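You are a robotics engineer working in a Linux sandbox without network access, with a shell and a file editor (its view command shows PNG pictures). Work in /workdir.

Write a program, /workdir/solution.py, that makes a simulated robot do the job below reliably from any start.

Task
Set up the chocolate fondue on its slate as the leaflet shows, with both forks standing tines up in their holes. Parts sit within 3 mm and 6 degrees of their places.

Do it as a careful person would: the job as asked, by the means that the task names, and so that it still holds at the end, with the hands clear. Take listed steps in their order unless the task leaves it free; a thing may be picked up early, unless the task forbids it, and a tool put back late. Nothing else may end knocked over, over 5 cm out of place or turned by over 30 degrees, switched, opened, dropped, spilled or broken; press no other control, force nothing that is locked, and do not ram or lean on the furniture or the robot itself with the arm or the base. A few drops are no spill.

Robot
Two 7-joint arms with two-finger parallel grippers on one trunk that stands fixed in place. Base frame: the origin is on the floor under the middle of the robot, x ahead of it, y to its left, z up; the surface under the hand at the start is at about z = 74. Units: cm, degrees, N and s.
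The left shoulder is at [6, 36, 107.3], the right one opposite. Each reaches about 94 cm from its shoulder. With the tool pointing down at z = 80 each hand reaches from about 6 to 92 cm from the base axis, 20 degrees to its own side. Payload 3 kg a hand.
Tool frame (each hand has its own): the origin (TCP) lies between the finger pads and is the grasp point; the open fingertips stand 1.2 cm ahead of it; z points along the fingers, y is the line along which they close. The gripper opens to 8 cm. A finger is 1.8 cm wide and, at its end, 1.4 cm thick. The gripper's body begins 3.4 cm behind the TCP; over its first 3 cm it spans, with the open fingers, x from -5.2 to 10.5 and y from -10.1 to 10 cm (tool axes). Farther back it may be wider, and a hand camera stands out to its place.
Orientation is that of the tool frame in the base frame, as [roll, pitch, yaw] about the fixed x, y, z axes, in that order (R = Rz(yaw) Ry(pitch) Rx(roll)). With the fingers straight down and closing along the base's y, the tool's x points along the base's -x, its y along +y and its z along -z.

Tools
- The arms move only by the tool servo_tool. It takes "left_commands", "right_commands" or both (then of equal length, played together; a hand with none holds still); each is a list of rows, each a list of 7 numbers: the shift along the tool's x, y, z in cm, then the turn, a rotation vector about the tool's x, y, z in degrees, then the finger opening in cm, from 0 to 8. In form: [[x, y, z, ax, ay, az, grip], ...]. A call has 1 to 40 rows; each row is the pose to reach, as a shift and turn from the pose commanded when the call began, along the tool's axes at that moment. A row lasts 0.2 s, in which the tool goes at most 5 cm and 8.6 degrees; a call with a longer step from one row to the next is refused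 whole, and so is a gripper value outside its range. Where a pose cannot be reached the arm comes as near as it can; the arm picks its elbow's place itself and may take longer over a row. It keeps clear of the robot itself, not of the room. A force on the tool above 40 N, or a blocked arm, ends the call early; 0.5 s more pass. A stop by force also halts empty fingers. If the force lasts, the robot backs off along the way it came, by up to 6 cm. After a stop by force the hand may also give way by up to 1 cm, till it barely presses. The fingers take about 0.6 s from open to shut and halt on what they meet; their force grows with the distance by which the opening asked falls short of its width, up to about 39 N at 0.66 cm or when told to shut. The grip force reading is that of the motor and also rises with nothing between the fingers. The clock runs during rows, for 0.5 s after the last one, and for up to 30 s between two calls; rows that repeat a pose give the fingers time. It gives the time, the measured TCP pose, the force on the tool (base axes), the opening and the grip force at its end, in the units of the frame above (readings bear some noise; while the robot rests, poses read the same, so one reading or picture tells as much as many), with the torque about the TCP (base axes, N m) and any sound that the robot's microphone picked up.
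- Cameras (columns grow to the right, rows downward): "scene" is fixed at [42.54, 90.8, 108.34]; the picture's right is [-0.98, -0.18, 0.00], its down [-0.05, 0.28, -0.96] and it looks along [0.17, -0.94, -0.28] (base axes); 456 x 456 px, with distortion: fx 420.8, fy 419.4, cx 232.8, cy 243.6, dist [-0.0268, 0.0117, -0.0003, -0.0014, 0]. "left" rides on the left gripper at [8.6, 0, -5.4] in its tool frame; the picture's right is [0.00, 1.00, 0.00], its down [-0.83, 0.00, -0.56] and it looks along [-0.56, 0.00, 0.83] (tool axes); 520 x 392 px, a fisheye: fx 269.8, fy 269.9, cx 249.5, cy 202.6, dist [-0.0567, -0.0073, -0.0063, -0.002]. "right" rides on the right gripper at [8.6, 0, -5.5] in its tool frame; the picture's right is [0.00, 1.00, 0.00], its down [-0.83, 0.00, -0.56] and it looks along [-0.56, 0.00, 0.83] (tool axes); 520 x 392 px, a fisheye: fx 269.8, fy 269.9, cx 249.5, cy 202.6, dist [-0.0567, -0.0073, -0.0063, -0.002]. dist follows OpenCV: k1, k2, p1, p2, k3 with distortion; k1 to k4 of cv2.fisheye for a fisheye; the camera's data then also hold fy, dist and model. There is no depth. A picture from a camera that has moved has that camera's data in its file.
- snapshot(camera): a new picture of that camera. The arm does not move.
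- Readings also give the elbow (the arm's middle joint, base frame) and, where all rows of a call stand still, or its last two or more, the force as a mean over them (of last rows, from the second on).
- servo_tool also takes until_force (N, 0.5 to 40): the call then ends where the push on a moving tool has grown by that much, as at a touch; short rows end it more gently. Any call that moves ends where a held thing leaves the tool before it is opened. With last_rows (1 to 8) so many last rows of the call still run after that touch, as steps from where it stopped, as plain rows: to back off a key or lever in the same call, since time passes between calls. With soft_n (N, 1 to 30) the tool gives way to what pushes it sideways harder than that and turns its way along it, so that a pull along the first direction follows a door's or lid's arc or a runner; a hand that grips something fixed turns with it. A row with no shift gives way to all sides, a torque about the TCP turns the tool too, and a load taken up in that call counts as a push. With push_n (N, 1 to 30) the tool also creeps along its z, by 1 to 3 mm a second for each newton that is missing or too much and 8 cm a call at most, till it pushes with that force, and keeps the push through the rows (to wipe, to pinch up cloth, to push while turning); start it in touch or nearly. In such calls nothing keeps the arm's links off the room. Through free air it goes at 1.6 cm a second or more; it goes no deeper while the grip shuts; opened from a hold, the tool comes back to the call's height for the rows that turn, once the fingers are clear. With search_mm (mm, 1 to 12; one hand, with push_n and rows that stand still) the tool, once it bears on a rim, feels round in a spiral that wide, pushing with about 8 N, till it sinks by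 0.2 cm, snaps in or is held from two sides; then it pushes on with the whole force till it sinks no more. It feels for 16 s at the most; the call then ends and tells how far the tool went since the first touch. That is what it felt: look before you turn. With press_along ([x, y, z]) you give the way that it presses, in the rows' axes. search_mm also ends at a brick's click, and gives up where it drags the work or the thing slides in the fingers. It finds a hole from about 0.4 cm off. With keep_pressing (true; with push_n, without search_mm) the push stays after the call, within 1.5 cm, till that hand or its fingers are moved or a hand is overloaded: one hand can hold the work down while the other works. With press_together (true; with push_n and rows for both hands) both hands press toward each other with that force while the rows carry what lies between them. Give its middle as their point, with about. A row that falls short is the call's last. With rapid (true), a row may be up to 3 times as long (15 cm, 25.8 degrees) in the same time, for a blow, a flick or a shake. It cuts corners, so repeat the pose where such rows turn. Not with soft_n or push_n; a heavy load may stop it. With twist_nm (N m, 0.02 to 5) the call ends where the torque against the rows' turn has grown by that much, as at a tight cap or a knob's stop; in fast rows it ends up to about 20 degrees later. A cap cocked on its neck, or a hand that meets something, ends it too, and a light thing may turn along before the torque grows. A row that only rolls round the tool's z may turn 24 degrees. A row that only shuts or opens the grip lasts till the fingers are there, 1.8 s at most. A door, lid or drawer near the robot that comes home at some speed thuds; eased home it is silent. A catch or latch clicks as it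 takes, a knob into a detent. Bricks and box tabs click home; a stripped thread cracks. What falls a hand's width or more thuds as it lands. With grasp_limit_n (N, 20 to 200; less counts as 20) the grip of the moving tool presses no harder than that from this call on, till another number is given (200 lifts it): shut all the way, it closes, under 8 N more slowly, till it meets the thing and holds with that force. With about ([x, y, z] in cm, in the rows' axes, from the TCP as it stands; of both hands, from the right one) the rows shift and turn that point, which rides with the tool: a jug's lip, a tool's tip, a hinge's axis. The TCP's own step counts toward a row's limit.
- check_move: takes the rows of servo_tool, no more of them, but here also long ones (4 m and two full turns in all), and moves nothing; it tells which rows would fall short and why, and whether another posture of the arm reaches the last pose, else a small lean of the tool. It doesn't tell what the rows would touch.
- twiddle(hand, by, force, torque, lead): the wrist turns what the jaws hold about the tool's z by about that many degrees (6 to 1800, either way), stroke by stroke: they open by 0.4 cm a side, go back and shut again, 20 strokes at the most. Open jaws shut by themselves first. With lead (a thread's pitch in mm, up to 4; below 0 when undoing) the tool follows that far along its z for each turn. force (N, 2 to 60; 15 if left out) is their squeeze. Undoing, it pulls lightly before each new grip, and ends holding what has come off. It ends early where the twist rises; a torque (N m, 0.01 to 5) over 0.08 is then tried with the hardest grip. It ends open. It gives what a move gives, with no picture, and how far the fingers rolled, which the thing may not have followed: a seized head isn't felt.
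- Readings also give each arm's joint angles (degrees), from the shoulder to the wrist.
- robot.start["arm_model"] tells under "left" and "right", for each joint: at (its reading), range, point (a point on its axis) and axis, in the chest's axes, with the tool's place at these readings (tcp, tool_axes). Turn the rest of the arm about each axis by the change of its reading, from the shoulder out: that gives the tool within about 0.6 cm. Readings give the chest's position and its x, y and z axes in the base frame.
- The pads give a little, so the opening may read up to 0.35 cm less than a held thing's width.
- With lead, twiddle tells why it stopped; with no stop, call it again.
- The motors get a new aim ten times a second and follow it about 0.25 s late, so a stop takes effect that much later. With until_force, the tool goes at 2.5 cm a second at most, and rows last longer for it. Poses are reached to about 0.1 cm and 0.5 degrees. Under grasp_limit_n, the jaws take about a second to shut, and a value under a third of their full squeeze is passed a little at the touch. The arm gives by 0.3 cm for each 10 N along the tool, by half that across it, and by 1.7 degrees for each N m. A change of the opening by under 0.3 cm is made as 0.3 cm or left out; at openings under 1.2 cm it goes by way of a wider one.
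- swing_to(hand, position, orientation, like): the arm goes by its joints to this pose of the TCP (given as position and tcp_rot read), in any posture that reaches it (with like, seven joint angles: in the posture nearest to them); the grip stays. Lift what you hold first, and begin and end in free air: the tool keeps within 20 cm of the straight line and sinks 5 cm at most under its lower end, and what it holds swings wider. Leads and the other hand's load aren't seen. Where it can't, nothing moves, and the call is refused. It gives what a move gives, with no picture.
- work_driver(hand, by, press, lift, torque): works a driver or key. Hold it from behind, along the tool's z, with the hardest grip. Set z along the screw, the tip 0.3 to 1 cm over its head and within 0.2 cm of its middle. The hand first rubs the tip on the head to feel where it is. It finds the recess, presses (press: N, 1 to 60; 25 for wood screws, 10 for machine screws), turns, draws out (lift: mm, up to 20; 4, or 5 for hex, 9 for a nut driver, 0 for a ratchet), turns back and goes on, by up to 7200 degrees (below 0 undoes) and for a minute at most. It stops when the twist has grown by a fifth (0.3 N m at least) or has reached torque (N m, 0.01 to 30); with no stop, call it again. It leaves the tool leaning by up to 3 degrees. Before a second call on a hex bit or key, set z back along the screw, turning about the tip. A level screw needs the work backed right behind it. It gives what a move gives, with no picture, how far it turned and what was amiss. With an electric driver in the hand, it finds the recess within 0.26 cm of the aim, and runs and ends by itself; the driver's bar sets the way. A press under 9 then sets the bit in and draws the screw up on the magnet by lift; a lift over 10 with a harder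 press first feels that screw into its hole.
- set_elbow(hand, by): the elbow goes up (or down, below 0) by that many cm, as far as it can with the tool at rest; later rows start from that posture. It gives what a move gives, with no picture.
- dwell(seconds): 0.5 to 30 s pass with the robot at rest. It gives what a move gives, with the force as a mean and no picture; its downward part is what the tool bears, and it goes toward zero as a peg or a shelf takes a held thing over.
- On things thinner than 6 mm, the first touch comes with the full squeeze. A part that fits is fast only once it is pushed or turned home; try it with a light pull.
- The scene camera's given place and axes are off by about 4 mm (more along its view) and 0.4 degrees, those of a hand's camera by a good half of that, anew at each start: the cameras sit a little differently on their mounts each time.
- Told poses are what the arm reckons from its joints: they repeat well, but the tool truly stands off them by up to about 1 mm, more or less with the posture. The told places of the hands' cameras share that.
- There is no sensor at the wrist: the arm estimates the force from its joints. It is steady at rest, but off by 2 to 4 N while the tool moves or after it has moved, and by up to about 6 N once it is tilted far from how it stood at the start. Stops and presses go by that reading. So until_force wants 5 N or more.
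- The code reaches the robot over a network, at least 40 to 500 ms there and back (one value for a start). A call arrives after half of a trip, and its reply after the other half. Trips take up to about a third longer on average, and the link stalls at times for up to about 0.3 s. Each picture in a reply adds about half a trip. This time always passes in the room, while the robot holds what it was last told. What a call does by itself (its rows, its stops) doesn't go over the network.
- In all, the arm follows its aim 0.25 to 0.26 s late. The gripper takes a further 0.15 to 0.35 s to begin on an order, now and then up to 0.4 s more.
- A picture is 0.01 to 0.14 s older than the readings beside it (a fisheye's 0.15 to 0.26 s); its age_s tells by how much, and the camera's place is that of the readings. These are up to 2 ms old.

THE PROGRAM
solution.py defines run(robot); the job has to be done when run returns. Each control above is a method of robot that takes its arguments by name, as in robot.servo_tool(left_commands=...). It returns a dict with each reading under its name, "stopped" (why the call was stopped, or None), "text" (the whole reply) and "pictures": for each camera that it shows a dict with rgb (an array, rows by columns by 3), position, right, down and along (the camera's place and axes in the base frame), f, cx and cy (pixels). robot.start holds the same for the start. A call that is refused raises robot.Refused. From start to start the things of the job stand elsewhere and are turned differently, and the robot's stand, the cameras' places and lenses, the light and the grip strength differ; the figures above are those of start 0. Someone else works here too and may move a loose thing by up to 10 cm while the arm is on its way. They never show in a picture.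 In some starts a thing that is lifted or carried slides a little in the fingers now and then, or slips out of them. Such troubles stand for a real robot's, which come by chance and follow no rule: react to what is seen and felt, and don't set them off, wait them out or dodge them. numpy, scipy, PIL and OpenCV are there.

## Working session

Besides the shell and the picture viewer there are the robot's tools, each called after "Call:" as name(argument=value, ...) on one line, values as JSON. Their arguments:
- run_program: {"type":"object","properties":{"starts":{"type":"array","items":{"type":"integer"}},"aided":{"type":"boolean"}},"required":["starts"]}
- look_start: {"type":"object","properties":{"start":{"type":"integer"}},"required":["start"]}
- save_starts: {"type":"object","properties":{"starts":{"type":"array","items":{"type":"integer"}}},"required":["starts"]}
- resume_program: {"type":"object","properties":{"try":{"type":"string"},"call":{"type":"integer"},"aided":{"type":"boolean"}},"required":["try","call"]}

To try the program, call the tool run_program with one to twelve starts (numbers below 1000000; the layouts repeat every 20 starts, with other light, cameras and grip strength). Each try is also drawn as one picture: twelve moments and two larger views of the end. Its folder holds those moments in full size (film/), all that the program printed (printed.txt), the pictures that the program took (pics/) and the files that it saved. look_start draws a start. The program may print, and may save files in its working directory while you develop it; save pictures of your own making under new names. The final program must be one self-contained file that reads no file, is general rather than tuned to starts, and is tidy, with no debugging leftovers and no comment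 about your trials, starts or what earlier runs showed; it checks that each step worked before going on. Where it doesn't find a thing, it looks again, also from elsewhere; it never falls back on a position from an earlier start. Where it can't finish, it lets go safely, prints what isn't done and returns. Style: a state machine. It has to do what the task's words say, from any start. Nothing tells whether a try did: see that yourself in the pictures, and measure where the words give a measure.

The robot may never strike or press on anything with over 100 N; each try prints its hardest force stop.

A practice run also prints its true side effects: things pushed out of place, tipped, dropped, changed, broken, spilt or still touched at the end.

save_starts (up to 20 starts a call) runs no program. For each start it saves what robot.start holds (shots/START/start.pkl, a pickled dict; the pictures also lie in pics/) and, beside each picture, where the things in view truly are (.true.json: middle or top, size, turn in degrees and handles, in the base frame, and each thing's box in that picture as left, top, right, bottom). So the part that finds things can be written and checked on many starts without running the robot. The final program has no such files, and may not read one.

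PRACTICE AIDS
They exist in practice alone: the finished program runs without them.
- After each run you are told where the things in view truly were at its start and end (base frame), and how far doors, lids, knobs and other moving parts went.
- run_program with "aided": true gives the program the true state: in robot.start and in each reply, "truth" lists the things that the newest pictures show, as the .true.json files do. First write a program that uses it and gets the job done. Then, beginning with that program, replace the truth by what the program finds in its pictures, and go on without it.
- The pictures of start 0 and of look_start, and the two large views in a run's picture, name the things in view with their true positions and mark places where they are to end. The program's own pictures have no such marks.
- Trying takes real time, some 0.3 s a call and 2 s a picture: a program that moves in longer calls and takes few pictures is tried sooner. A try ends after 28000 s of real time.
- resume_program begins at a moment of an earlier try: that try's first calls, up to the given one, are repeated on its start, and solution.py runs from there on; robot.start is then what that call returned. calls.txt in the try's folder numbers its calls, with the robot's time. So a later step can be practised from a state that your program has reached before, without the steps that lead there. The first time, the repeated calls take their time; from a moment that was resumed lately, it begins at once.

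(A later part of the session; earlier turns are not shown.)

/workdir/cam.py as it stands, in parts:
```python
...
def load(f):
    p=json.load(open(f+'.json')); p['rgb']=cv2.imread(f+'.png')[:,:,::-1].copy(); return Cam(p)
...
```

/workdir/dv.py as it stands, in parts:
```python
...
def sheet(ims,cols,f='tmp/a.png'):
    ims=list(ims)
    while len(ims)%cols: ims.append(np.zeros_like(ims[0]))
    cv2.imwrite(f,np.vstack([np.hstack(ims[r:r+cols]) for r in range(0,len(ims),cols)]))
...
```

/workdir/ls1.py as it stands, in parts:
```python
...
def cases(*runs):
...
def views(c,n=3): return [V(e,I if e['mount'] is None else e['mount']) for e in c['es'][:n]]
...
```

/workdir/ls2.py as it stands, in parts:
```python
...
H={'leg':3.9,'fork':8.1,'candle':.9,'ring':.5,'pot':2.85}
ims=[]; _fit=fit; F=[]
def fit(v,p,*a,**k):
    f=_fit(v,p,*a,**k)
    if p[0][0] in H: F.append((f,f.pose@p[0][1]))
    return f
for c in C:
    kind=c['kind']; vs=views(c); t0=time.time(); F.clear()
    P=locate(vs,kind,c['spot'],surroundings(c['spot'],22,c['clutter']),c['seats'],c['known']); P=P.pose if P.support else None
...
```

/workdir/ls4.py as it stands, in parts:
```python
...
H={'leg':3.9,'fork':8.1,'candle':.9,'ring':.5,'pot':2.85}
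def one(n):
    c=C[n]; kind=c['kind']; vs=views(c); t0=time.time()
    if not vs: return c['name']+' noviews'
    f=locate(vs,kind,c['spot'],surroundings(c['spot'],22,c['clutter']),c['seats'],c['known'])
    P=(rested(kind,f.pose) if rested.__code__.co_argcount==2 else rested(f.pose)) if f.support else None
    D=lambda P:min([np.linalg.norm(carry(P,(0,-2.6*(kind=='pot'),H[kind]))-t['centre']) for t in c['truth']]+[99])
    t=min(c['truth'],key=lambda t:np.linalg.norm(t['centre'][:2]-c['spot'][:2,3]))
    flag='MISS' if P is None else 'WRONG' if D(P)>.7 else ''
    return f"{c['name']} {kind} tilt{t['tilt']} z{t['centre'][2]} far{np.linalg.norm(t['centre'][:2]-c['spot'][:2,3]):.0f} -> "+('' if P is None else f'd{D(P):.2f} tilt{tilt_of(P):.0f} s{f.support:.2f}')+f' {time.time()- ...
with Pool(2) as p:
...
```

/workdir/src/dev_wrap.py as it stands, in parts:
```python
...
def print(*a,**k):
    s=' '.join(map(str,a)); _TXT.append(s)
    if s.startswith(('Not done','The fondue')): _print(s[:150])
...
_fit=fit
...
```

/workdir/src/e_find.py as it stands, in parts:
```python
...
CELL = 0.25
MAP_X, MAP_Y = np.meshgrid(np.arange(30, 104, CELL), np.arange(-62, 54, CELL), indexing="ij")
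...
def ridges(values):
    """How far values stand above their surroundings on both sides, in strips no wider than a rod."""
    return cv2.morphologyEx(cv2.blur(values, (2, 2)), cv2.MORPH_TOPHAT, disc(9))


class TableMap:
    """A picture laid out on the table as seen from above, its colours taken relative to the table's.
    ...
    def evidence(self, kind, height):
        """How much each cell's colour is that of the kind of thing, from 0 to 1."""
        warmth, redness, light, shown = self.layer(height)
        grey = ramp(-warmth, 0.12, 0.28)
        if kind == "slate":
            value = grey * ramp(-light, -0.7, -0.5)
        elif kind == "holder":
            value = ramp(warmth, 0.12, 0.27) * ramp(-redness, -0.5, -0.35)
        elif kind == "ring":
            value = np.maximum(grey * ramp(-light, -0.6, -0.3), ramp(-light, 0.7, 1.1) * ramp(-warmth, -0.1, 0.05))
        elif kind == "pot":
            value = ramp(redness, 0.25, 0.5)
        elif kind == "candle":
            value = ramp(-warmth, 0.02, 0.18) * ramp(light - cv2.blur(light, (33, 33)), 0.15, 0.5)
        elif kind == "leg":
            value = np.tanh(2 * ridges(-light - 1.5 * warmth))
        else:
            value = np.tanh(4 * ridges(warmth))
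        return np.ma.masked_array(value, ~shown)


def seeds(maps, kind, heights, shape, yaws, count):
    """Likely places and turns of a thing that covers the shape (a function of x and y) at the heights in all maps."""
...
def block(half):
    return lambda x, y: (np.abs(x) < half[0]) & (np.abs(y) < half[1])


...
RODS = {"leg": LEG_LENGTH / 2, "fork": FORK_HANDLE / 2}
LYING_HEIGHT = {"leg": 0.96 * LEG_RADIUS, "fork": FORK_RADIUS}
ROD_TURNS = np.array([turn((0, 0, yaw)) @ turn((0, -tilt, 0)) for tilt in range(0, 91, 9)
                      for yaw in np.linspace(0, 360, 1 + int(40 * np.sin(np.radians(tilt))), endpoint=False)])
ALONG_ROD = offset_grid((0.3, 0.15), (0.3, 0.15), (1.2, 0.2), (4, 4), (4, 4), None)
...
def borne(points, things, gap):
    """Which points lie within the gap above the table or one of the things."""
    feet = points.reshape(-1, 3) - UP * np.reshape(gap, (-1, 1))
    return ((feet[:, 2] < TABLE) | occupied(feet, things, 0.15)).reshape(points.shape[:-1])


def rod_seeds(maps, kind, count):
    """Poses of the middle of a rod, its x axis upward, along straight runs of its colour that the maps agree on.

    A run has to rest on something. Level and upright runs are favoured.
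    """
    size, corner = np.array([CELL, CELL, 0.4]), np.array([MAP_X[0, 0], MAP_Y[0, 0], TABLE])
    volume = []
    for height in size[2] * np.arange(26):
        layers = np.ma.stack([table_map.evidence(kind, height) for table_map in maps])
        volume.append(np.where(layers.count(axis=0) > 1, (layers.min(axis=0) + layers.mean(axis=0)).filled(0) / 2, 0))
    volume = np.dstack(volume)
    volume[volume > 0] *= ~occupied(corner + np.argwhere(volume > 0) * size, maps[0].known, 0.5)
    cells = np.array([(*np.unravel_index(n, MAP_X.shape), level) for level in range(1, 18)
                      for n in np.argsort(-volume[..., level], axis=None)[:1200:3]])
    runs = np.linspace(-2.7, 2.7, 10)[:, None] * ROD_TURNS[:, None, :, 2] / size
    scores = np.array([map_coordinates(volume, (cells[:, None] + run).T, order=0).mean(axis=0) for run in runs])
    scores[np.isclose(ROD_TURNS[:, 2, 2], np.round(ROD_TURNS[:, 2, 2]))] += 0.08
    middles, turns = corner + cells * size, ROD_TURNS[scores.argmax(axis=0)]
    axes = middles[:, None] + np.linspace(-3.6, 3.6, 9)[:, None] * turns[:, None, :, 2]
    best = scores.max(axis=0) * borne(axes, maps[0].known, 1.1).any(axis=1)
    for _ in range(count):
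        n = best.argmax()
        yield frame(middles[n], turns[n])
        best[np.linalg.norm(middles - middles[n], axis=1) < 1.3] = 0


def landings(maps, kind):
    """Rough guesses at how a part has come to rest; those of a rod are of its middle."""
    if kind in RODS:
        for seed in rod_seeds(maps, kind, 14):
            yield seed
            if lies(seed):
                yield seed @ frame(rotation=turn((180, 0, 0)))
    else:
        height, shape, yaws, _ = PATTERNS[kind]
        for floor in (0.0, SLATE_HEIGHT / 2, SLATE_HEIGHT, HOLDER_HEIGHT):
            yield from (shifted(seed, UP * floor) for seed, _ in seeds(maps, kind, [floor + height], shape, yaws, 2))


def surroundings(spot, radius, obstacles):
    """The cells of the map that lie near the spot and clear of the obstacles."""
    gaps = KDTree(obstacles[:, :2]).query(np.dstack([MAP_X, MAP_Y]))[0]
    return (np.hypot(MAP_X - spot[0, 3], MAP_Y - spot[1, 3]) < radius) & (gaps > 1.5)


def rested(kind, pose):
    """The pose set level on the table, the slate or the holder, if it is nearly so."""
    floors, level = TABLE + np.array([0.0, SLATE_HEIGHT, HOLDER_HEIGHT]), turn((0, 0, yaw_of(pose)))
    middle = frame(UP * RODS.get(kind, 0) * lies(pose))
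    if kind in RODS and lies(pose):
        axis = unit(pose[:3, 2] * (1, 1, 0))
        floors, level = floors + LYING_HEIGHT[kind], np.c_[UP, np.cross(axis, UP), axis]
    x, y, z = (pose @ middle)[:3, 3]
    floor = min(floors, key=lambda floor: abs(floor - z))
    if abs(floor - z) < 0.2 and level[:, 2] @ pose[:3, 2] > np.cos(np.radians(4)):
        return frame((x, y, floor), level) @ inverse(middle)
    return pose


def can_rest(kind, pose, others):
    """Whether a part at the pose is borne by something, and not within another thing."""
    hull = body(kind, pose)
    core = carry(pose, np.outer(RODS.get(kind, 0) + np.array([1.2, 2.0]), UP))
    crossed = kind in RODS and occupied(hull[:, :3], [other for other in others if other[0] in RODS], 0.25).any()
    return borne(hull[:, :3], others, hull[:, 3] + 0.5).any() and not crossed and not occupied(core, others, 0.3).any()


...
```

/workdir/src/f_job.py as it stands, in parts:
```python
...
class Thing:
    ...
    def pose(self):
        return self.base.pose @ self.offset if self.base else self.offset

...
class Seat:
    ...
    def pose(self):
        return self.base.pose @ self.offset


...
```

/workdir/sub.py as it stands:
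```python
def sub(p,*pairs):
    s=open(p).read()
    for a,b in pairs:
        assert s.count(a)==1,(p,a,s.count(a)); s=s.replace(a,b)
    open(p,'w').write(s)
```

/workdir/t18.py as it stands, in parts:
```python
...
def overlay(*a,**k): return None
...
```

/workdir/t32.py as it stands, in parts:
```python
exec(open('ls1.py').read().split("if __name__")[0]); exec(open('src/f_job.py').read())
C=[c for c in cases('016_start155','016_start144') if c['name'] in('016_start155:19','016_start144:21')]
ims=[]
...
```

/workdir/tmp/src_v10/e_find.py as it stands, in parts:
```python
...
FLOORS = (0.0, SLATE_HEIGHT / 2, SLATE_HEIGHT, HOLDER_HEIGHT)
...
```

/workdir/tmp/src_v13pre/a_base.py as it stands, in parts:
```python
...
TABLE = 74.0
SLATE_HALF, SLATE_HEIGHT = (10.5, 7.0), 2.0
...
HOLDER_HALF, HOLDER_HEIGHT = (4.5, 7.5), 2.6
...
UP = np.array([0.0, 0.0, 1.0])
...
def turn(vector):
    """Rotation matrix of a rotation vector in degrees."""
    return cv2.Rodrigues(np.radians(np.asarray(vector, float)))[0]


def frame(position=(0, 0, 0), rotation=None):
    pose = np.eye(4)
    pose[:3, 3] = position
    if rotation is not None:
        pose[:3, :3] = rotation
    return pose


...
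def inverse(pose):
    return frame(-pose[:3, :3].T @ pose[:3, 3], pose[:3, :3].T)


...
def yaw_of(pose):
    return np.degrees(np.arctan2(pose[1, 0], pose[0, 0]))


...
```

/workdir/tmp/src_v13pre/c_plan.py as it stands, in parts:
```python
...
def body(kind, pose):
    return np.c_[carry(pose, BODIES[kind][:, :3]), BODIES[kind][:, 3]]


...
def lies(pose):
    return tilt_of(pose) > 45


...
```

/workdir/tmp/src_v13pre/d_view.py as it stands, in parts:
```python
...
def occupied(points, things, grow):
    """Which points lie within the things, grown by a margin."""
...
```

```bash
cd /workdir && paste <(cut -d' ' -f1-4,7- tmp/ls_base.txt) <(cut -d' ' -f7- tmp/ls_1.txt) | cut -c1-130; sed -i "s/('016_start155:19','016_start144:21')/('016_start155:19',)/" t32.py; python t32.py
```

```text
010_start114:19 leg tilt0 z79.6 d0.16 tilt0 s0.80 13s 	d0.16 tilt0 s0.80 11s 
011_start0:32 leg tilt15 z79.5 d0.14 tilt14 s0.80 12s 	d0.14 tilt14 s0.80 11s 
011_start0:37 leg tilt15 z79.5  12s MISS	 10s MISS
011_start1:91 fork tilt0 z83.3 d0.19 tilt1 s0.90 11s 	d0.19 tilt1 s0.90 10s 
011_start2:33 leg tilt90 z77.3  11s MISS	d0.12 tilt90 s0.63 10s 
011_start2:40 leg tilt90 z76.7 d0.15 tilt90 s0.78 12s 	d0.10 tilt90 s0.78 11s 
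011_start3:33 leg tilt0 z79.6 d0.14 tilt0 s0.79 12s 	d0.11 tilt0 s0.83 11s 
011_start3:40 leg tilt90 z76.7 d0.11 tilt90 s0.76 12s 	d0.04 tilt90 s0.79 10s 
011_start4:19 leg tilt112 z75.8  14s MISS	d0.09 tilt67 s0.79 11s 
011_start4:33 leg tilt0 z77.9 d0.10 tilt0 s0.76 13s 	d0.10 tilt0 s0.76 11s 
011_start6:26 leg tilt0 z79.0 d0.15 tilt1 s0.64 13s 	d0.15 tilt1 s0.64 11s 
011_start7:19 leg tilt90 z74.7 d0.09 tilt90 s0.71 12s 	d0.10 tilt90 s0.71 11s 
011_start7:23 leg tilt90 z74.7  11s MISS	 10s MISS
012_start1:29 leg tilt28 z79.2 d0.24 tilt27 s0.55 11s 	d0.30 tilt27 s0.52 11s 
012_start1:37 leg tilt28 z79.2 d0.29 tilt28 s0.61 12s 	d0.21 tilt27 s0.54 11s 
012_start1:92 fork tilt78 z76.2 d0.28 tilt78 s0.88 12s 	d0.28 tilt78 s0.88 12s 
012_start1:135 fork tilt90 z76.5 d0.10 tilt86 s0.83 12s 	d0.16 tilt86 s0.82 12s 
012_start2:26 leg tilt90 z76.7 d12.84 tilt15 s0.56 11s WRONG	d0.28 tilt90 s0.51 12s 
012_start2:46 leg tilt0 z79.0 d0.09 tilt0 s0.73 11s 	d0.09 tilt0 s0.73 12s 
012_start2:53 leg tilt90 z76.7 d0.05 tilt90 s0.60 11s 	d0.05 tilt90 s0.59 12s 
012_start2:112 fork tilt0 z82.7 d0.16 tilt0 s0.87 10s 	d0.16 tilt0 s0.87 11s 
012_start3:33 leg tilt0 z79.9 d0.16 tilt0 s0.59 11s 	d0.18 tilt0 s0.60 11s 
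012_start3:45 leg tilt0 z79.0 d0.09 tilt1 s0.71 10s 	d0.09 tilt1 s0.71 12s 
012_start3:79 fork tilt90 z76.5 d0.22 tilt88 s0.85 11s 	d0.25 tilt90 s0.83 12s 
012_start3:85 fork tilt0 z82.1 d0.11 tilt0 s0.67 11s 	d0.12 tilt0 s0.67 11s 
012_start5:26 leg tilt90 z74.7 d0.17 tilt87 s0.61 11s 	d0.17 tilt90 s0.58 11s 
012_start5:42 leg tilt90 z74.7 d0.15 tilt89 s0.84 11s 	d0.16 tilt90 s0.84 11s 
012_start6:30 leg tilt0 z79.0 d0.11 tilt0 s0.71 11s 	d0.11 tilt0 s0.71 12s 
012_start6:37 leg tilt0 z77.9 d0.12 tilt0 s0.73 11s 	d0.13 tilt0 s0.73 12s 
012_start6:43 leg tilt0 z77.9 d0.20 tilt0 s0.67 11s 	d0.17 tilt0 s0.65 12s 
012_start6:58 leg tilt90 z74.7 d0.22 tilt89 s0.79 11s 	d0.17 tilt90 s0.78 12s 
012_start6:65 leg tilt90 z74.7 d0.18 tilt88 s0.74 12s 	d0.30 tilt89 s0.69 11s 
012_start6:99 fork tilt0 z82.7 d0.63 tilt0 s0.85 11s 	d0.63 tilt0 s0.85 11s 
012_start7:26 leg tilt0 z79.6 d0.07 tilt0 s0.92 12s 	d0.07 tilt0 s0.92 12s 
012_start7:40 leg tilt90 z76.7 d0.08 tilt90 s0.72 11s 	d0.06 tilt90 s0.71 13s 
012_start7:88 fork tilt1 z82.7 d0.13 tilt0 s0.93 10s 	d0.13 tilt0 s0.94 11s 
012_start7:94 fork tilt90 z74.5 d0.49 tilt87 s0.85 11s 	d0.23 tilt90 s0.84 11s 
014_start0:19 leg tilt90 z74.7 d0.17 tilt89 s0.62 11s 	d0.10 tilt90 s0.71 11s 
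014_start0:30 leg tilt180 z79.0 d0.12 tilt0 s0.80 11s 	d0.12 tilt0 s0.80 13s 
014_start0:38 leg tilt13 z79.4 d0.07 tilt13 s0.77 10s 	d0.07 tilt13 s0.77 12s 
014_start10:82 fork tilt0 z83.3 d0.10 tilt0 s0.64 10s 	d0.10 tilt0 s0.64 12s 
014_start11:36 leg tilt90 z74.7 d0.06 tilt89 s0.77 11s 	d0.06 tilt90 s0.77 14s 
014_start11:82 fork tilt98 z75.5 d0.41 tilt92 s0.73 10s 	d0.17 tilt94 s0.72 12s 
014_start12:86 fork tilt0 z82.7 d0.05 tilt0 s0.94 10s 	d0.05 tilt0 s0.94 12s 
014_start13:42 leg tilt0 z77.9 d0.09 tilt0 s0.85 11s 	d0.09 tilt0 s0.85 13s 
014_start13:71 fork tilt1 z82.1 d0.12 tilt0 s0.88 9s 	d0.13 tilt0 s0.84 11s 
014_start13:77 fork tilt90 z74.5 d0.23 tilt88 s0.73 11s 	d0.25 tilt90 s0.74 12s 
014_start13:92 fork tilt0 z82.7 d0.61 tilt0 s0.91 10s 	d0.62 tilt0 s0.90 12s 
014_start4:35 leg tilt0 z79.6 d0.09 tilt0 s0.84 11s 	d0.09 tilt0 s0.84 13s 
014_start9:28 leg tilt90 z76.7 d0.16 tilt90 s0.63 12s 	d0.09 tilt90 s0.64 13s 
014_start9:35 leg tilt90 z74.7  11s MISS	d0.09 tilt90 s0.85 13s 
015_start142:26 leg tilt0 z79.6 d0.11 tilt0 s0.85 11s 	d0.11 tilt0 s0.85 12s 
016_start144:21 leg tilt90 z74.7 d19.27 tilt6 s0.63 10s WRONG	d0.13 tilt90 s0.58 12s 
016_start144:34 leg tilt90 z74.7 d0.27 tilt89 s0.81 12s 	d0.19 tilt90 s0.80 12s 
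016_start144:74 leg tilt0 z79.6 d0.13 tilt1 s0.80 11s 	d0.13 tilt1 s0.80 12s 
016_start155:19 leg tilt90 z74.7  11s MISS	 12s MISS
016_start155:19 [{'name': 'warmer leg', 'centre': [56.8, -6.5, 74.7], 'size': [1.4, 1.4, 7.8], 'yaw': -115.0, 'tilt': 90, 'foot_top_z': [73.7, 75.7]}] [56.59 -3.67 79.6 ]
[ 60.25 -18.5   80.4 ] [0. 0. 1.] -> [ 60.72 -19.11  79.96] [-0.04  0.05  1.  ] 0.71 111
[58.75 -9.75 78.8 ] [-0.51  0.29  0.81] -> [58.26 -9.86 78.63] [-0.5   0.38  0.77] 0.27 197
[58.75 -7.25 78.4 ] [-0.51 -0.29  0.81] -> [58.41 -6.92 78.04] [-0.5  -0.41  0.76] 0.33 195
[ 60.25 -18.5   78.8 ] [0. 0. 1.] -> [ 60.8  -19.14  79.88] [-0.02  0.01  1.  ] 0.72 78
[59.5 -6.  77.2] [-0.19 -0.79  0.59] -> [59.27 -6.74 78.05] [-0.15 -0.86  0.49] 0.33 219
[59.5 -6.  77.2] [ 0.19  0.79 -0.59] -> [59.27 -6.03 76.84] [ 0.29  0.79 -0.54] 0.23 180
[ 59.25 -10.25  77.6 ] [-0.42  0.42  0.81] -> [ 59.85 -10.52  77.06] [-0.35  0.47  0.81] 0.29 159
[59.5  -9.25 76.8 ] [-0.27 -0.14  0.95] -> [59.69 -8.67 76.51] [-0.26 -0.12  0.96] 0.27 143
[57.   -6.25 75.2 ] [-0.99  0.15  0.  ] -> [57.15 -5.94 74.97] [-0.97  0.22 -0.1 ] 0.34 188
[57.   -6.25 75.2 ] [ 0.99 -0.15 -0.  ] -> [57.1  -5.92 74.87] [ 0.97 -0.21  0.08] 0.36 182
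[60.   -5.75 75.6 ] [0.   0.89 0.45] -> [59.76 -4.7  75.63] [-0.11  0.9   0.42] 0.27 187
[60.   -5.75 75.6 ] [-0.   -0.89 -0.45] -> [59.92 -4.73 75.81] [ 0.15 -0.92 -0.37] 0.27 167
[60.   -8.75 75.2 ] [ 0.04 -0.95  0.31] -> [60.23 -8.77 74.8 ] [-0.02 -0.96  0.28] 0.26 131
[60.   -8.75 75.2 ] [-0.04  0.95 -0.31] -> [60.44 -9.19 75.42] [ 0.06  0.98 -0.2 ] 0.21 152
[58.  -7.5 75.2] [ 0.77 -0.64  0.  ] -> [56.74 -6.81 74.79] [ 0.82 -0.57  0.08] 0.36 210
[58.  -7.5 75.2] [-0.77  0.64 -0.  ] -> [56.73 -6.87 74.78] [-0.83  0.55 -0.06] 0.36 214
[59.5  -4.75 76.8 ] [0.26 0.96 0.  ] -> [59.3  -4.99 76.46] [ 0.18  0.98 -0.09] 0.29 203
[59.5  -4.75 76.8 ] [-0.26 -0.96 -0.  ] -> [59.33 -4.63 76.57] [-0.17 -0.98  0.11] 0.23 215
[60.  -8.  77.2] [0.11 0.99 0.  ] -> [59.6  -8.82 76.83] [ 0.02  1.   -0.07] 0.25 205
[60.  -8.  77.2] [-0.11 -0.99 -0.  ] -> [59.56 -8.78 76.95] [-0.02 -1.    0.04] 0.26 214
[54.75 -5.75 76.8 ] [0. 0. 1.] -> [54.39 -5.89 77.76] [0.   0.08 1.  ] 0.33 198
```

```bash
cd /workdir && python - <<'E'
from sub import sub
sub('src/e_find.py',
('''    if kind in RODS:
        for seed in rod_seeds(maps, kind, 14):
            yield seed
            if lies(seed):
                yield seed @ frame(rotation=turn((180, 0, 0)))
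    else:
''','''    if kind in RODS:
        shape = block((3.0, LYING_HEIGHT[kind]))
        flat = [seed @ frame(UP * height, turn((0, -90, 0))) for height in FLOORS + LYING_HEIGHT[kind]
                for seed, _ in seeds(maps, kind, [height], shape, range(0, 180, 6), 3)]
        for seed in (*flat, *rod_seeds(maps, kind, 12)):
            if borne(body(kind, seed @ frame(-UP * RODS[kind]))[:, :3], maps[0].known, 1.1).any():
                yield seed
                if lies(seed):
                    yield seed @ frame(rotation=turn((180, 0, 0)))
    else:
'''),
('''    floors, level = TABLE + np.array([0.0, SLATE_HEIGHT, HOLDER_HEIGHT]), turn((0, 0, yaw_of(pose)))
''','''    floors, level = TABLE + FLOORS, turn((0, 0, yaw_of(pose)))
'''),
('''LYING_HEIGHT =''','''FLOORS = np.array([0.0, SLATE_HEIGHT, HOLDER_HEIGHT])
LYING_HEIGHT ='''),
('for floor in (0.0, SLATE_HEIGHT / 2, SLATE_HEIGHT, HOLDER_HEIGHT):','for floor in (*FLOORS, SLATE_HEIGHT / 2):'))
sub('ls4.py',
("def one(n):","""_fit=fit; F=[]
def fit(v,p,*a,**k):
    f=_fit(v,p,*a,**k)
    if p[0][0] in H: F.append((f,f.pose@p[0][1]))
    return f
def one(n):
    F.clear()"""),
("vs=views(c);","vs=[V(e,I if e['mount'] is None else e['mount']) for e in c['es'][SL]];"),
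("H={","SL=slice(*map(int,sys.argv[2].split(':'))) if len(sys.argv)>2 else slice(0,3); RAD=22 if SL.stop==3 else 45\nC=[c for c in C if len(c['es'])>=min(SL.stop,5) or SL.stop==3]\nH={"),
("surroundings(c['spot'],22,","surroundings(c['spot'],RAD,"),
("    flag=","    bad=max([(round(f.support,2),f.seen,round(D(Q),1)) for f,Q in F if D(Q)>1.5 and f.seen>=60 and can_rest(kind,Q,c['known'])]+[(0,0,0)])\n    flag="),
("f' {time.time()-t0:.0f}s {flag}'","f' bad{bad[0]}/{bad[1]}@{bad[2]} {time.time()-t0:.0f}s {flag}'"))
E
time python ls4.py leg > tmp/ls_2.txt; cut -d' ' -f1,3,4,7- tmp/ls_2.txt
```

```text
010_start114:19 tilt0 z79.6 d0.16 tilt0 s0.80 bad0.46/137@21.8 14s 
011_start0:32 tilt15 z79.5 d0.14 tilt14 s0.80 bad0.48/161@20.1 14s 
011_start0:37 tilt15 z79.5  bad0.46/199@33.9 15s MISS
011_start2:33 tilt90 z77.3 d0.15 tilt85 s0.61 bad0.36/205@3.3 16s 
011_start2:40 tilt90 z76.7 d0.10 tilt90 s0.78 bad0.46/159@1.7 17s 
011_start3:33 tilt0 z79.6 d0.11 tilt0 s0.83 bad0.43/195@18.4 15s 
011_start3:40 tilt90 z76.7 d0.04 tilt90 s0.79 bad0.46/184@3.1 16s 
011_start4:19 tilt112 z75.8 d0.09 tilt67 s0.79 bad0.41/198@1.7 15s 
011_start4:33 tilt0 z77.9 d0.09 tilt68 s0.80 bad0.39/174@4.5 15s 
011_start6:26 tilt0 z79.0 d0.15 tilt1 s0.64 bad0.36/213@16.7 16s 
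011_start7:19 tilt90 z74.7 d0.10 tilt90 s0.71 bad0.38/145@2.6 15s 
011_start7:23 tilt90 z74.7  bad0.38/142@10.1 13s MISS
012_start1:29 tilt28 z79.2 d0.30 tilt27 s0.52 bad0.27/185@13.0 14s 
012_start1:37 tilt28 z79.2 d0.21 tilt27 s0.54 bad0.39/110@19.5 15s 
012_start2:26 tilt90 z76.7 d0.28 tilt90 s0.52 bad0.39/184@22.6 14s 
012_start2:46 tilt0 z79.0 d0.09 tilt0 s0.73 bad0.44/181@13.0 15s 
012_start2:53 tilt90 z76.7 d0.05 tilt90 s0.61 bad0.4/161@3.2 15s 
012_start3:33 tilt0 z79.9 d0.18 tilt0 s0.60 bad0.48/110@19.7 14s 
012_start3:45 tilt0 z79.0 d0.09 tilt1 s0.71 bad0.48/112@21.1 15s 
012_start5:26 tilt90 z74.7 d0.17 tilt90 s0.58 bad0.41/148@1.6 14s 
012_start5:42 tilt90 z74.7 d0.16 tilt90 s0.84 bad0.53/151@1.9 15s 
012_start6:30 tilt0 z79.0 d0.11 tilt0 s0.71 bad0.35/221@16.5 16s 
012_start6:37 tilt0 z77.9 d0.13 tilt0 s0.73 bad0.42/137@2.6 14s 
012_start6:43 tilt0 z77.9 d0.17 tilt0 s0.64 bad0.43/179@6.6 14s 
012_start6:58 tilt90 z74.7 d0.17 tilt90 s0.80 bad0.42/195@4.3 14s 
012_start6:65 tilt90 z74.7 d0.30 tilt89 s0.69 bad0.46/209@2.1 14s 
012_start7:26 tilt0 z79.6 d0.07 tilt0 s0.92 bad0.55/170@17.0 14s 
012_start7:40 tilt90 z76.7 d0.06 tilt90 s0.71 bad0.41/186@11.8 16s 
014_start0:19 tilt90 z74.7 d0.10 tilt90 s0.71 bad0.42/220@2.1 13s 
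014_start0:30 tilt180 z79.0 d0.12 tilt0 s0.80 bad0.45/192@19.9 13s 
014_start0:38 tilt13 z79.4 d0.07 tilt13 s0.77 bad0.52/162@19.7 13s 
014_start11:36 tilt90 z74.7 d0.07 tilt90 s0.77 bad0.46/189@2.6 13s 
014_start13:42 tilt0 z77.9 d0.09 tilt0 s0.85 bad0.39/123@4.3 13s 
014_start4:35 tilt0 z79.6 d0.09 tilt0 s0.84 bad0.45/192@20.6 13s 
014_start9:28 tilt90 z76.7 d0.09 tilt90 s0.64 bad0.42/223@1.6 14s 
014_start9:35 tilt90 z74.7 d0.09 tilt90 s0.85 bad0.42/172@1.8 13s 
015_start142:26 tilt0 z79.6 d0.11 tilt0 s0.85 bad0.46/127@17.7 13s 
016_start144:21 tilt90 z74.7 d0.13 tilt90 s0.58 bad0.47/131@20.0 13s 
016_start144:34 tilt90 z74.7 d0.19 tilt90 s0.80 bad0.48/191@3.3 15s 
016_start144:74 tilt0 z79.6 d0.13 tilt1 s0.80 bad0.57/95@21.7 14s 
016_start155:19 tilt90 z74.7  bad0.29/159@5.6 13s MISS
real	5m0.474s
user	9m40.638s
sys	0m2.325s
```

```bash
cd /workdir && cat > t35.py <<'E'
exec(open('ls1.py').read().split("if __name__")[0]); exec(open('src/f_job.py').read())
C={c['name']:c for c in pickle.load(open('tmp/cases.pkl','rb'))}
ims=[]; middle=frame(UP*3.9); pieces=[('leg',inverse(middle))]
for n in sys.argv[1:]:
    c=C[n]; vs=views(c); t=[t for t in c['truth'] if t['tilt']>30][0]
    a=np.radians(t['yaw']-90); z=np.array([np.cos(a),np.sin(a),0]); print(n,t)
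    maps=[TableMap(v,surroundings(c['spot'],22,c['clutter']),c['known']) for v in vs]
    for g in landings(maps,'leg'):
        if np.linalg.norm(g[:3,3]-t['centre'])<2: print('  seed',g[:3,3],g[:3,2])
    for s in (1,-1):
        g=frame(t['centre'],np.c_[UP,np.cross(s*z,UP),s*z]); f=fit(vs,pieces,g,(0.3,0.3,0.3,4,4,0),c['known'],ALONG_ROD); f0=fit(vs,pieces,g,(0.1,0.3,0.3,4,1,0),c['known'])
        print('  true',g[:3,2],round(f.support,2),f.pose[:3,3],f.pose[:3,2],round(f0.support,2),f0.pose[:3,3],can_rest('leg',f.pose@inverse(middle),c['known']))
        ims+=[overlay(v,pieces,f0.pose,c['known'],260) for v in vs]
sheet(ims,6)
E
python t35.py 016_start155:19 012_start2:26 012_start5:26 016_start144:21 012_start2:53
```

```text
016_start155:19 {'name': 'warmer leg', 'centre': [56.8, -6.5, 74.7], 'size': [1.4, 1.4, 7.8], 'yaw': -115.0, 'tilt': 90, 'foot_top_z': [73.7, 75.7]}
  seed [57.25 -6.   74.67] [ 0.99 -0.1   0.  ]
  seed [57.25 -6.   74.67] [-0.99  0.1  -0.  ]
  seed [58.  -7.5 75.2] [ 0.77 -0.64  0.  ]
  seed [58.  -7.5 75.2] [-0.77  0.64 -0.  ]
  true [-0.91  0.42  0.  ] 0.51 [56.83 -6.53 74.7 ] [-0.89  0.45  0.01] 0.51 [56.82 -6.54 74.7 ] True
  true [ 0.91 -0.42 -0.  ] 0.52 [56.84 -6.52 74.54] [ 0.9  -0.44  0.01] 0.53 [56.83 -6.52 74.65] True
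012_start2:26 {'name': 'warmer leg', 'centre': [71.5, -7.1, 76.7], 'size': [1.4, 1.4, 7.8], 'yaw': 138.0, 'tilt': 90, 'foot_top_z': [75.9, 77.5]}
  seed [71.   -6.5  76.67] [-0.67 -0.74  0.  ]
  seed [71.   -6.5  76.67] [ 0.67  0.74 -0.  ]
  seed [71.  -6.5 76.8] [0.67 0.75 0.  ]
  seed [71.  -6.5 76.8] [-0.67 -0.75 -0.  ]
  seed [69.75 -7.5  77.2 ] [-0.61 -0.8   0.  ]
  seed [69.75 -7.5  77.2 ] [ 0.61  0.8  -0.  ]
  seed [71.75 -5.25 76.8 ] [0.54 0.84 0.  ]
  seed [71.75 -5.25 76.8 ] [-0.54 -0.84 -0.  ]
  true [0.67 0.74 0.  ] 0.53 [71.32 -6.92 76.55] [ 0.59  0.81 -0.03] 0.56 [71.45 -7.01 76.68] True
  true [-0.67 -0.74 -0.  ] 0.64 [71.53 -7.07 76.61] [-0.65 -0.76  0.03] 0.63 [71.47 -7.03 76.65] True
012_start5:26 {'name': 'warmer leg', 'centre': [62.1, -9.8, 74.7], 'size': [1.4, 1.4, 7.8], 'yaw': -170.0, 'tilt': 90, 'foot_top_z': [74.0, 75.4]}
  seed [61.75 -9.75 74.67] [ 0.1  -0.99  0.  ]
  seed [61.75 -9.75 74.67] [-0.1   0.99 -0.  ]
  seed [ 61.75 -10.    74.8 ] [-0.19  0.98  0.  ]
  seed [ 61.75 -10.    74.8 ] [ 0.19 -0.98 -0.  ]
  seed [61.25 -9.75 76.4 ] [-0.15 -0.57  0.81]
  seed [ 62.   -11.25  74.4 ] [-0.19  0.98  0.  ]
  seed [ 62.   -11.25  74.4 ] [ 0.19 -0.98 -0.  ]
  seed [61.5 -8.5 74.8] [ 0.11 -0.99  0.  ]
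  seed [61.5 -8.5 74.8] [-0.11  0.99 -0.  ]
  true [-0.17  0.98  0.  ] 0.54 [61.96 -9.69 74.6 ] [-0.14  0.99  0.03] 0.61 [61.98 -9.68 74.66] True
  true [ 0.17 -0.98 -0.  ] 0.57 [61.95 -9.71 74.71] [ 0.18 -0.98  0.06] 0.62 [61.95 -9.68 74.66] True
016_start144:21 {'name': 'warmer leg', 'centre': [57.1, -2.6, 74.7], 'size': [1.4, 1.4, 7.8], 'yaw': -139.0, 'tilt': 90, 'foot_top_z': [73.9, 75.5]}
  seed [57.25 -2.5  74.67] [ 0.67 -0.74  0.  ]
  seed [57.25 -2.5  74.67] [-0.67  0.74 -0.  ]
  seed [57.75 -3.75 74.8 ] [-0.61  0.8   0.  ]
  seed [57.75 -3.75 74.8 ] [ 0.61 -0.8  -0.  ]
  seed [56.25 -2.   76.4 ] [-0.42  0.42  0.81]
  seed [56.75 -2.5  74.4 ] [ 0.67 -0.75  0.  ]
  seed [56.75 -2.5  74.4 ] [-0.67  0.75 -0.  ]
  true [-0.66  0.75  0.  ] 0.53 [57.18 -2.67 74.69] [-0.65  0.76  0.01] 0.53 [57.18 -2.67 74.71] True
  true [ 0.66 -0.75 -0.  ] 0.58 [57.2  -2.68 74.66] [ 0.64 -0.76  0.05] 0.58 [57.19 -2.66 74.67] True
012_start2:53 {'name': 'warmer leg', 'centre': [62.6, -1.0, 76.7], 'size': [1.4, 1.4, 7.8], 'yaw': 4.0, 'tilt': 90, 'foot_top_z': [76.0, 77.4]}
  seed [62.5  -1.   76.67] [-0. -1.  0.]
  seed [62.5  -1.   76.67] [ 0.  1. -0.]
  seed [62.5 -2.  76.8] [-0.04 -1.    0.  ]
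  seed [62.5 -2.  76.8] [ 0.04  1.   -0.  ]
  seed [62.25  0.5  76.8 ] [ 0.11 -0.99  0.  ]
  seed [62.25  0.5  76.8 ] [-0.11  0.99 -0.  ]
  seed [62.5  -0.75 77.2 ] [-0.04 -1.    0.  ]
  seed [62.5  -0.75 77.2 ] [ 0.04  1.   -0.  ]
  true [ 0.07 -1.    0.  ] 0.59 [62.6  -1.05 76.71] [ 0.09 -1.    0.04] 0.6 [62.62 -1.04 76.67] True
  true [-0.07  1.   -0.  ] 0.6 [62.74 -1.04 76.6 ] [-0.06  1.    0.01] 0.59 [62.73 -1.04 76.65] True
```

View /workdir/tmp/a.png

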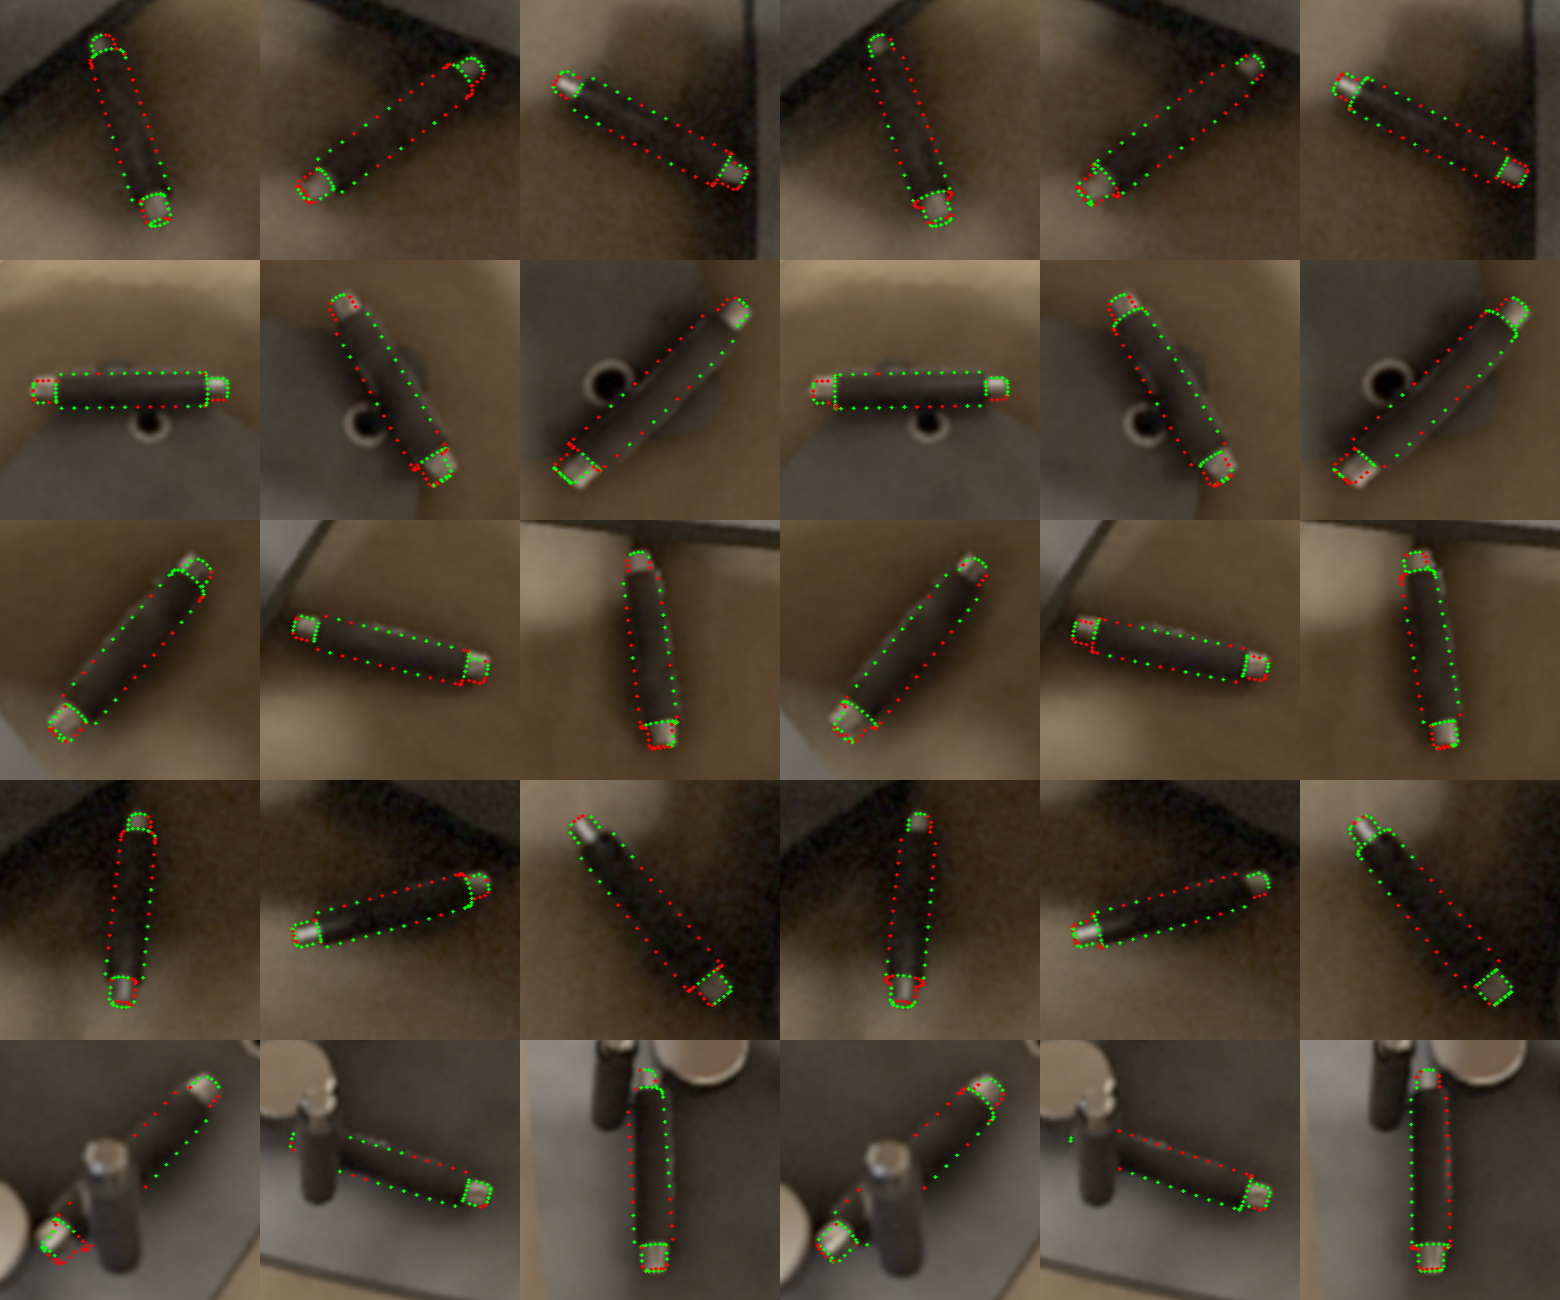

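```bash
cd /workdir && python - <<'E'
from sub import sub
sub('src/e_find.py',
('''        else:
            value = np.tanh(4 * ridges(warmth))
''','''        elif kind == "peg":
            value = np.tanh(2 * ridges(light))
        else:
            value = np.tanh(4 * ridges(warmth))
'''),
('''def rod_seeds(maps, kind, count):
    """Poses of the middle of a rod, its x axis upward, along straight runs of its colour that the maps agree on.

    A run has to rest on something. Level and upright runs are favoured.
    """
    size, corner = np.array([CELL, CELL, 0.4]), np.array([MAP_X[0, 0], MAP_Y[0, 0], TABLE])
    volume = []
    for height in size[2] * np.arange(26):
        layers = np.ma.stack([table_map.evidence(kind, height) for table_map in maps])
        volume.append(np.where(layers.count(axis=0) > 1, (layers.min(axis=0) + layers.mean(axis=0)).filled(0) / 2, 0))
    volume = np.dstack(volume)
    volume[volume > 0] *= ~occupied(corner + np.argwhere(volume > 0) * size, maps[0].known, 0.5)
    cells = np.array([(*np.unravel_index(n, MAP_X.shape), level) for level in range(1, 18)
                      for n in np.argsort(-volume[..., level], axis=None)[:1200:3]])
    runs = np.linspace(-2.7, 2.7, 10)[:, None] * ROD_TURNS[:, None, :, 2] / size
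    scores = np.array([map_coordinates(volume, (cells[:, None] + run).T, order=0).mean(axis=0) for run in runs])
    scores[np.isclose(ROD_TURNS[:, 2, 2], np.round(ROD_TURNS[:, 2, 2]))] += 0.08
    middles, turns = corner + cells * size, ROD_TURNS[scores.argmax(axis=0)]
''','''def agreement(maps, kind):
    """For each voxel above the table that no known thing fills, how far the maps agree on the kind's colour there."""
    volume = []
    for height in VOXEL[2] * np.arange(26):
        layers = np.ma.stack([table_map.evidence(kind, height) for table_map in maps])
        volume.append(np.where(layers.count(axis=0) > 1, (layers.min(axis=0) + layers.mean(axis=0)).filled(0) / 2, 0))
    volume = np.dstack(volume)
    volume[volume > 0] *= ~occupied(FIRST_VOXEL + np.argwhere(volume > 0) * VOXEL, maps[0].known, 0.5)
    return volume


def rod_seeds(maps, kind, count):
    """Poses of the middle of a rod, its x axis upward, along straight runs of its colour that the maps agree on.

    A run has to rest on something. Level and upright runs are favoured, and so are bright pegs at a leg's ends.
    """
    volume = agreement(maps, kind)
    cells = np.array([(*np.unravel_index(n, MAP_X.shape), level) for level in range(1, 18)
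                      for n in np.argsort(-volume[..., level], axis=None)[:1500:2]])

    def along(values, steps):
        runs = np.array(steps)[:, None] * ROD_TURNS[:, None, :, 2] / VOXEL
        return np.array([map_coordinates(values, (cells[:, None] + run).T, order=0).mean(axis=0) for run in runs])

    scores = along(volume, np.linspace(-2.7, 2.7, 10))
    if kind == "leg":
        pegs = agreement(maps, "peg")
        upper, lower = along(pegs, [3.45]), along(pegs, [-3.45])
        scores += 0.3 * (upper + lower) + np.minimum(upper, lower)
    scores[np.isclose(ROD_TURNS[:, 2, 2], np.round(ROD_TURNS[:, 2, 2]))] += 0.08
    middles, turns = FIRST_VOXEL + cells * VOXEL, ROD_TURNS[scores.argmax(axis=0)]
'''),
('''LYING_HEIGHT =''','''VOXEL, FIRST_VOXEL = np.array([CELL, CELL, 0.4]), np.array([MAP_X[0, 0], MAP_Y[0, 0], TABLE])
LYING_HEIGHT ='''))
E
cat > t36.py <<'E'
import sys,os
os.environ['OMP_NUM_THREADS']='1'
exec(open('ls1.py').read().split("if __name__")[0]); exec(open('src/f_job.py').read())
from multiprocessing import Pool
cv2.setNumThreads(1)
C=[c for c in pickle.load(open('tmp/cases.pkl','rb')) if c['kind']=='leg']
middle=frame(UP*3.9); pieces=[('leg',inverse(middle))]
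def one(n):
    c=C[n]; vs=views(c); maps=[TableMap(v,surroundings(c['spot'],22,c['clutter']),c['known']) for v in vs]
    D=lambda P:min(np.linalg.norm(P[:3,3]-t['centre']) for t in c['truth'])
    S=list(rod_seeds(maps,'leg',12)); out=[]
    for i,g in enumerate(S):
        f=max((fit(vs,pieces,g@e,(0.3,0.3,0.3,4,4,0),c['known'],ALONG_ROD) for e in [I,frame(rotation=turn((180,0,0)))][:1+int(lies(g))]),key=lambda f:f.support)
        if f.seen<60 or not can_rest('leg',f.pose@inverse(middle),c['known']): continue
        per=[fit([v],pieces,f.pose,(1e-3,)*3+(0,0,0),c['known']) for v in vs]
        out.append((D(f.pose),i,f.support,min([p.support for p in per if p.seen>=20]+[1])))
    good=max([o for o in out if o[0]<.5],key=lambda o:o[2],default=None); bad=max([o for o in out if o[0]>1.5],key=lambda o:o[2],default=None)
    F=lambda o:'-' if o is None else f'#{o[1]} s{o[2]:.2f} min{o[3]:.2f}'
    return f"{c['name']} t{[t['tilt'] for t in c['truth']]} first#{min([o[1] for o in out if o[0]<.5]+[99])} good {F(good)} | bad {F(bad)}"
with Pool(2) as p:
    for l in p.imap(one,range(len(C))): print(l,flush=True)
E
time python t36.py
```

```text
010_start114:19 t[0] first#1 good #1 s0.74 min0.66 | bad #8 s0.45 min0.30
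011_start0:32 t[15] first#0 good #0 s0.80 min0.75 | bad #4 s0.39 min0.28
011_start0:37 t[15] first#99 good - | bad #0 s0.40 min0.39
011_start2:33 t[90] first#0 good #0 s0.64 min0.53 | bad #4 s0.37 min0.33
011_start2:40 t[90, 90] first#1 good #1 s0.75 min0.66 | bad #5 s0.40 min0.30
011_start3:33 t[0] first#0 good #0 s0.81 min0.82 | bad #6 s0.26 min0.08
011_start3:40 t[90] first#0 good #0 s0.77 min0.67 | bad #7 s0.39 min0.22
011_start4:19 t[112] first#0 good #0 s0.81 min0.78 | bad #1 s0.48 min0.48
011_start4:33 t[0, 112] first#0 good #5 s0.83 min0.80 | bad #8 s0.41 min0.35
011_start6:26 t[0] first#2 good #2 s0.62 min0.57 | bad #9 s0.48 min0.41
011_start7:19 t[90] first#0 good #0 s0.71 min0.62 | bad #7 s0.37 min0.17
011_start7:23 t[90] first#99 good - | bad #7 s0.29 min0.22
012_start1:29 t[28] first#8 good #8 s0.28 min0.19 | bad #3 s0.34 min0.23
012_start1:37 t[28] first#99 good - | bad #2 s0.34 min0.22
012_start2:26 t[90] first#1 good #1 s0.63 min0.60 | bad #3 s0.39 min0.26
012_start2:46 t[0] first#9 good #9 s0.72 min0.54 | bad #6 s0.35 min0.28
012_start2:53 t[90] first#0 good #0 s0.60 min0.41 | bad #9 s0.39 min0.33
012_start3:33 t[0] first#2 good #2 s0.59 min0.56 | bad #9 s0.44 min0.37
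012_start3:45 t[0] first#2 good #2 s0.70 min0.65 | bad #0 s0.38 min0.32
012_start5:26 t[90] first#0 good #0 s0.62 min0.58 | bad #4 s0.45 min0.38
012_start5:42 t[90] first#0 good #0 s0.83 min0.80 | bad #3 s0.55 min0.52
012_start6:30 t[0] first#1 good #1 s0.68 min0.62 | bad #2 s0.40 min0.34
012_start6:37 t[0] first#1 good #3 s0.73 min0.63 | bad #6 s0.39 min0.35
012_start6:43 t[0] first#99 good - | bad #9 s0.40 min0.30
012_start6:58 t[90] first#0 good #6 s0.79 min0.75 | bad #8 s0.49 min0.21
012_start6:65 t[90] first#0 good #9 s0.73 min0.65 | bad #8 s0.48 min0.42
012_start7:26 t[0] first#2 good #2 s0.91 min0.89 | bad #3 s0.56 min0.33
012_start7:40 t[90] first#0 good #0 s0.71 min0.61 | bad #4 s0.33 min0.08
014_start0:19 t[90] first#0 good #0 s0.71 min0.66 | bad #5 s0.50 min0.23
014_start0:30 t[180] first#1 good #1 s0.74 min0.70 | bad #3 s0.39 min0.18
014_start0:38 t[13] first#1 good #1 s0.75 min0.70 | bad #6 s0.33 min0.28
014_start11:36 t[90] first#0 good #0 s0.77 min0.72 | bad #6 s0.46 min0.30
014_start13:42 t[0] first#1 good #3 s0.85 min0.75 | bad #8 s0.21 min0.20
014_start4:35 t[0] first#2 good #6 s0.84 min0.76 | bad #10 s0.44 min0.36
014_start9:28 t[90] first#0 good #0 s0.63 min0.61 | bad #5 s0.40 min0.28
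014_start9:35 t[90] first#0 good #0 s0.85 min0.82 | bad #3 s0.44 min0.27
015_start142:26 t[0] first#5 good #5 s0.81 min0.76 | bad #11 s0.39 min0.33
016_start144:21 t[90] first#0 good #0 s0.58 min0.40 | bad #2 s0.40 min0.32
016_start144:34 t[90] first#0 good #7 s0.80 min0.75 | bad #6 s0.52 min0.46
016_start144:74 t[0] first#3 good #3 s0.80 min0.71 | bad #11 s0.39 min0.25
016_start155:19 t[90] first#0 good #0 s0.52 min0.51 | bad #2 s0.39 min0.33
real	4m15.124s
user	8m10.818s
sys	0m5.876s
```

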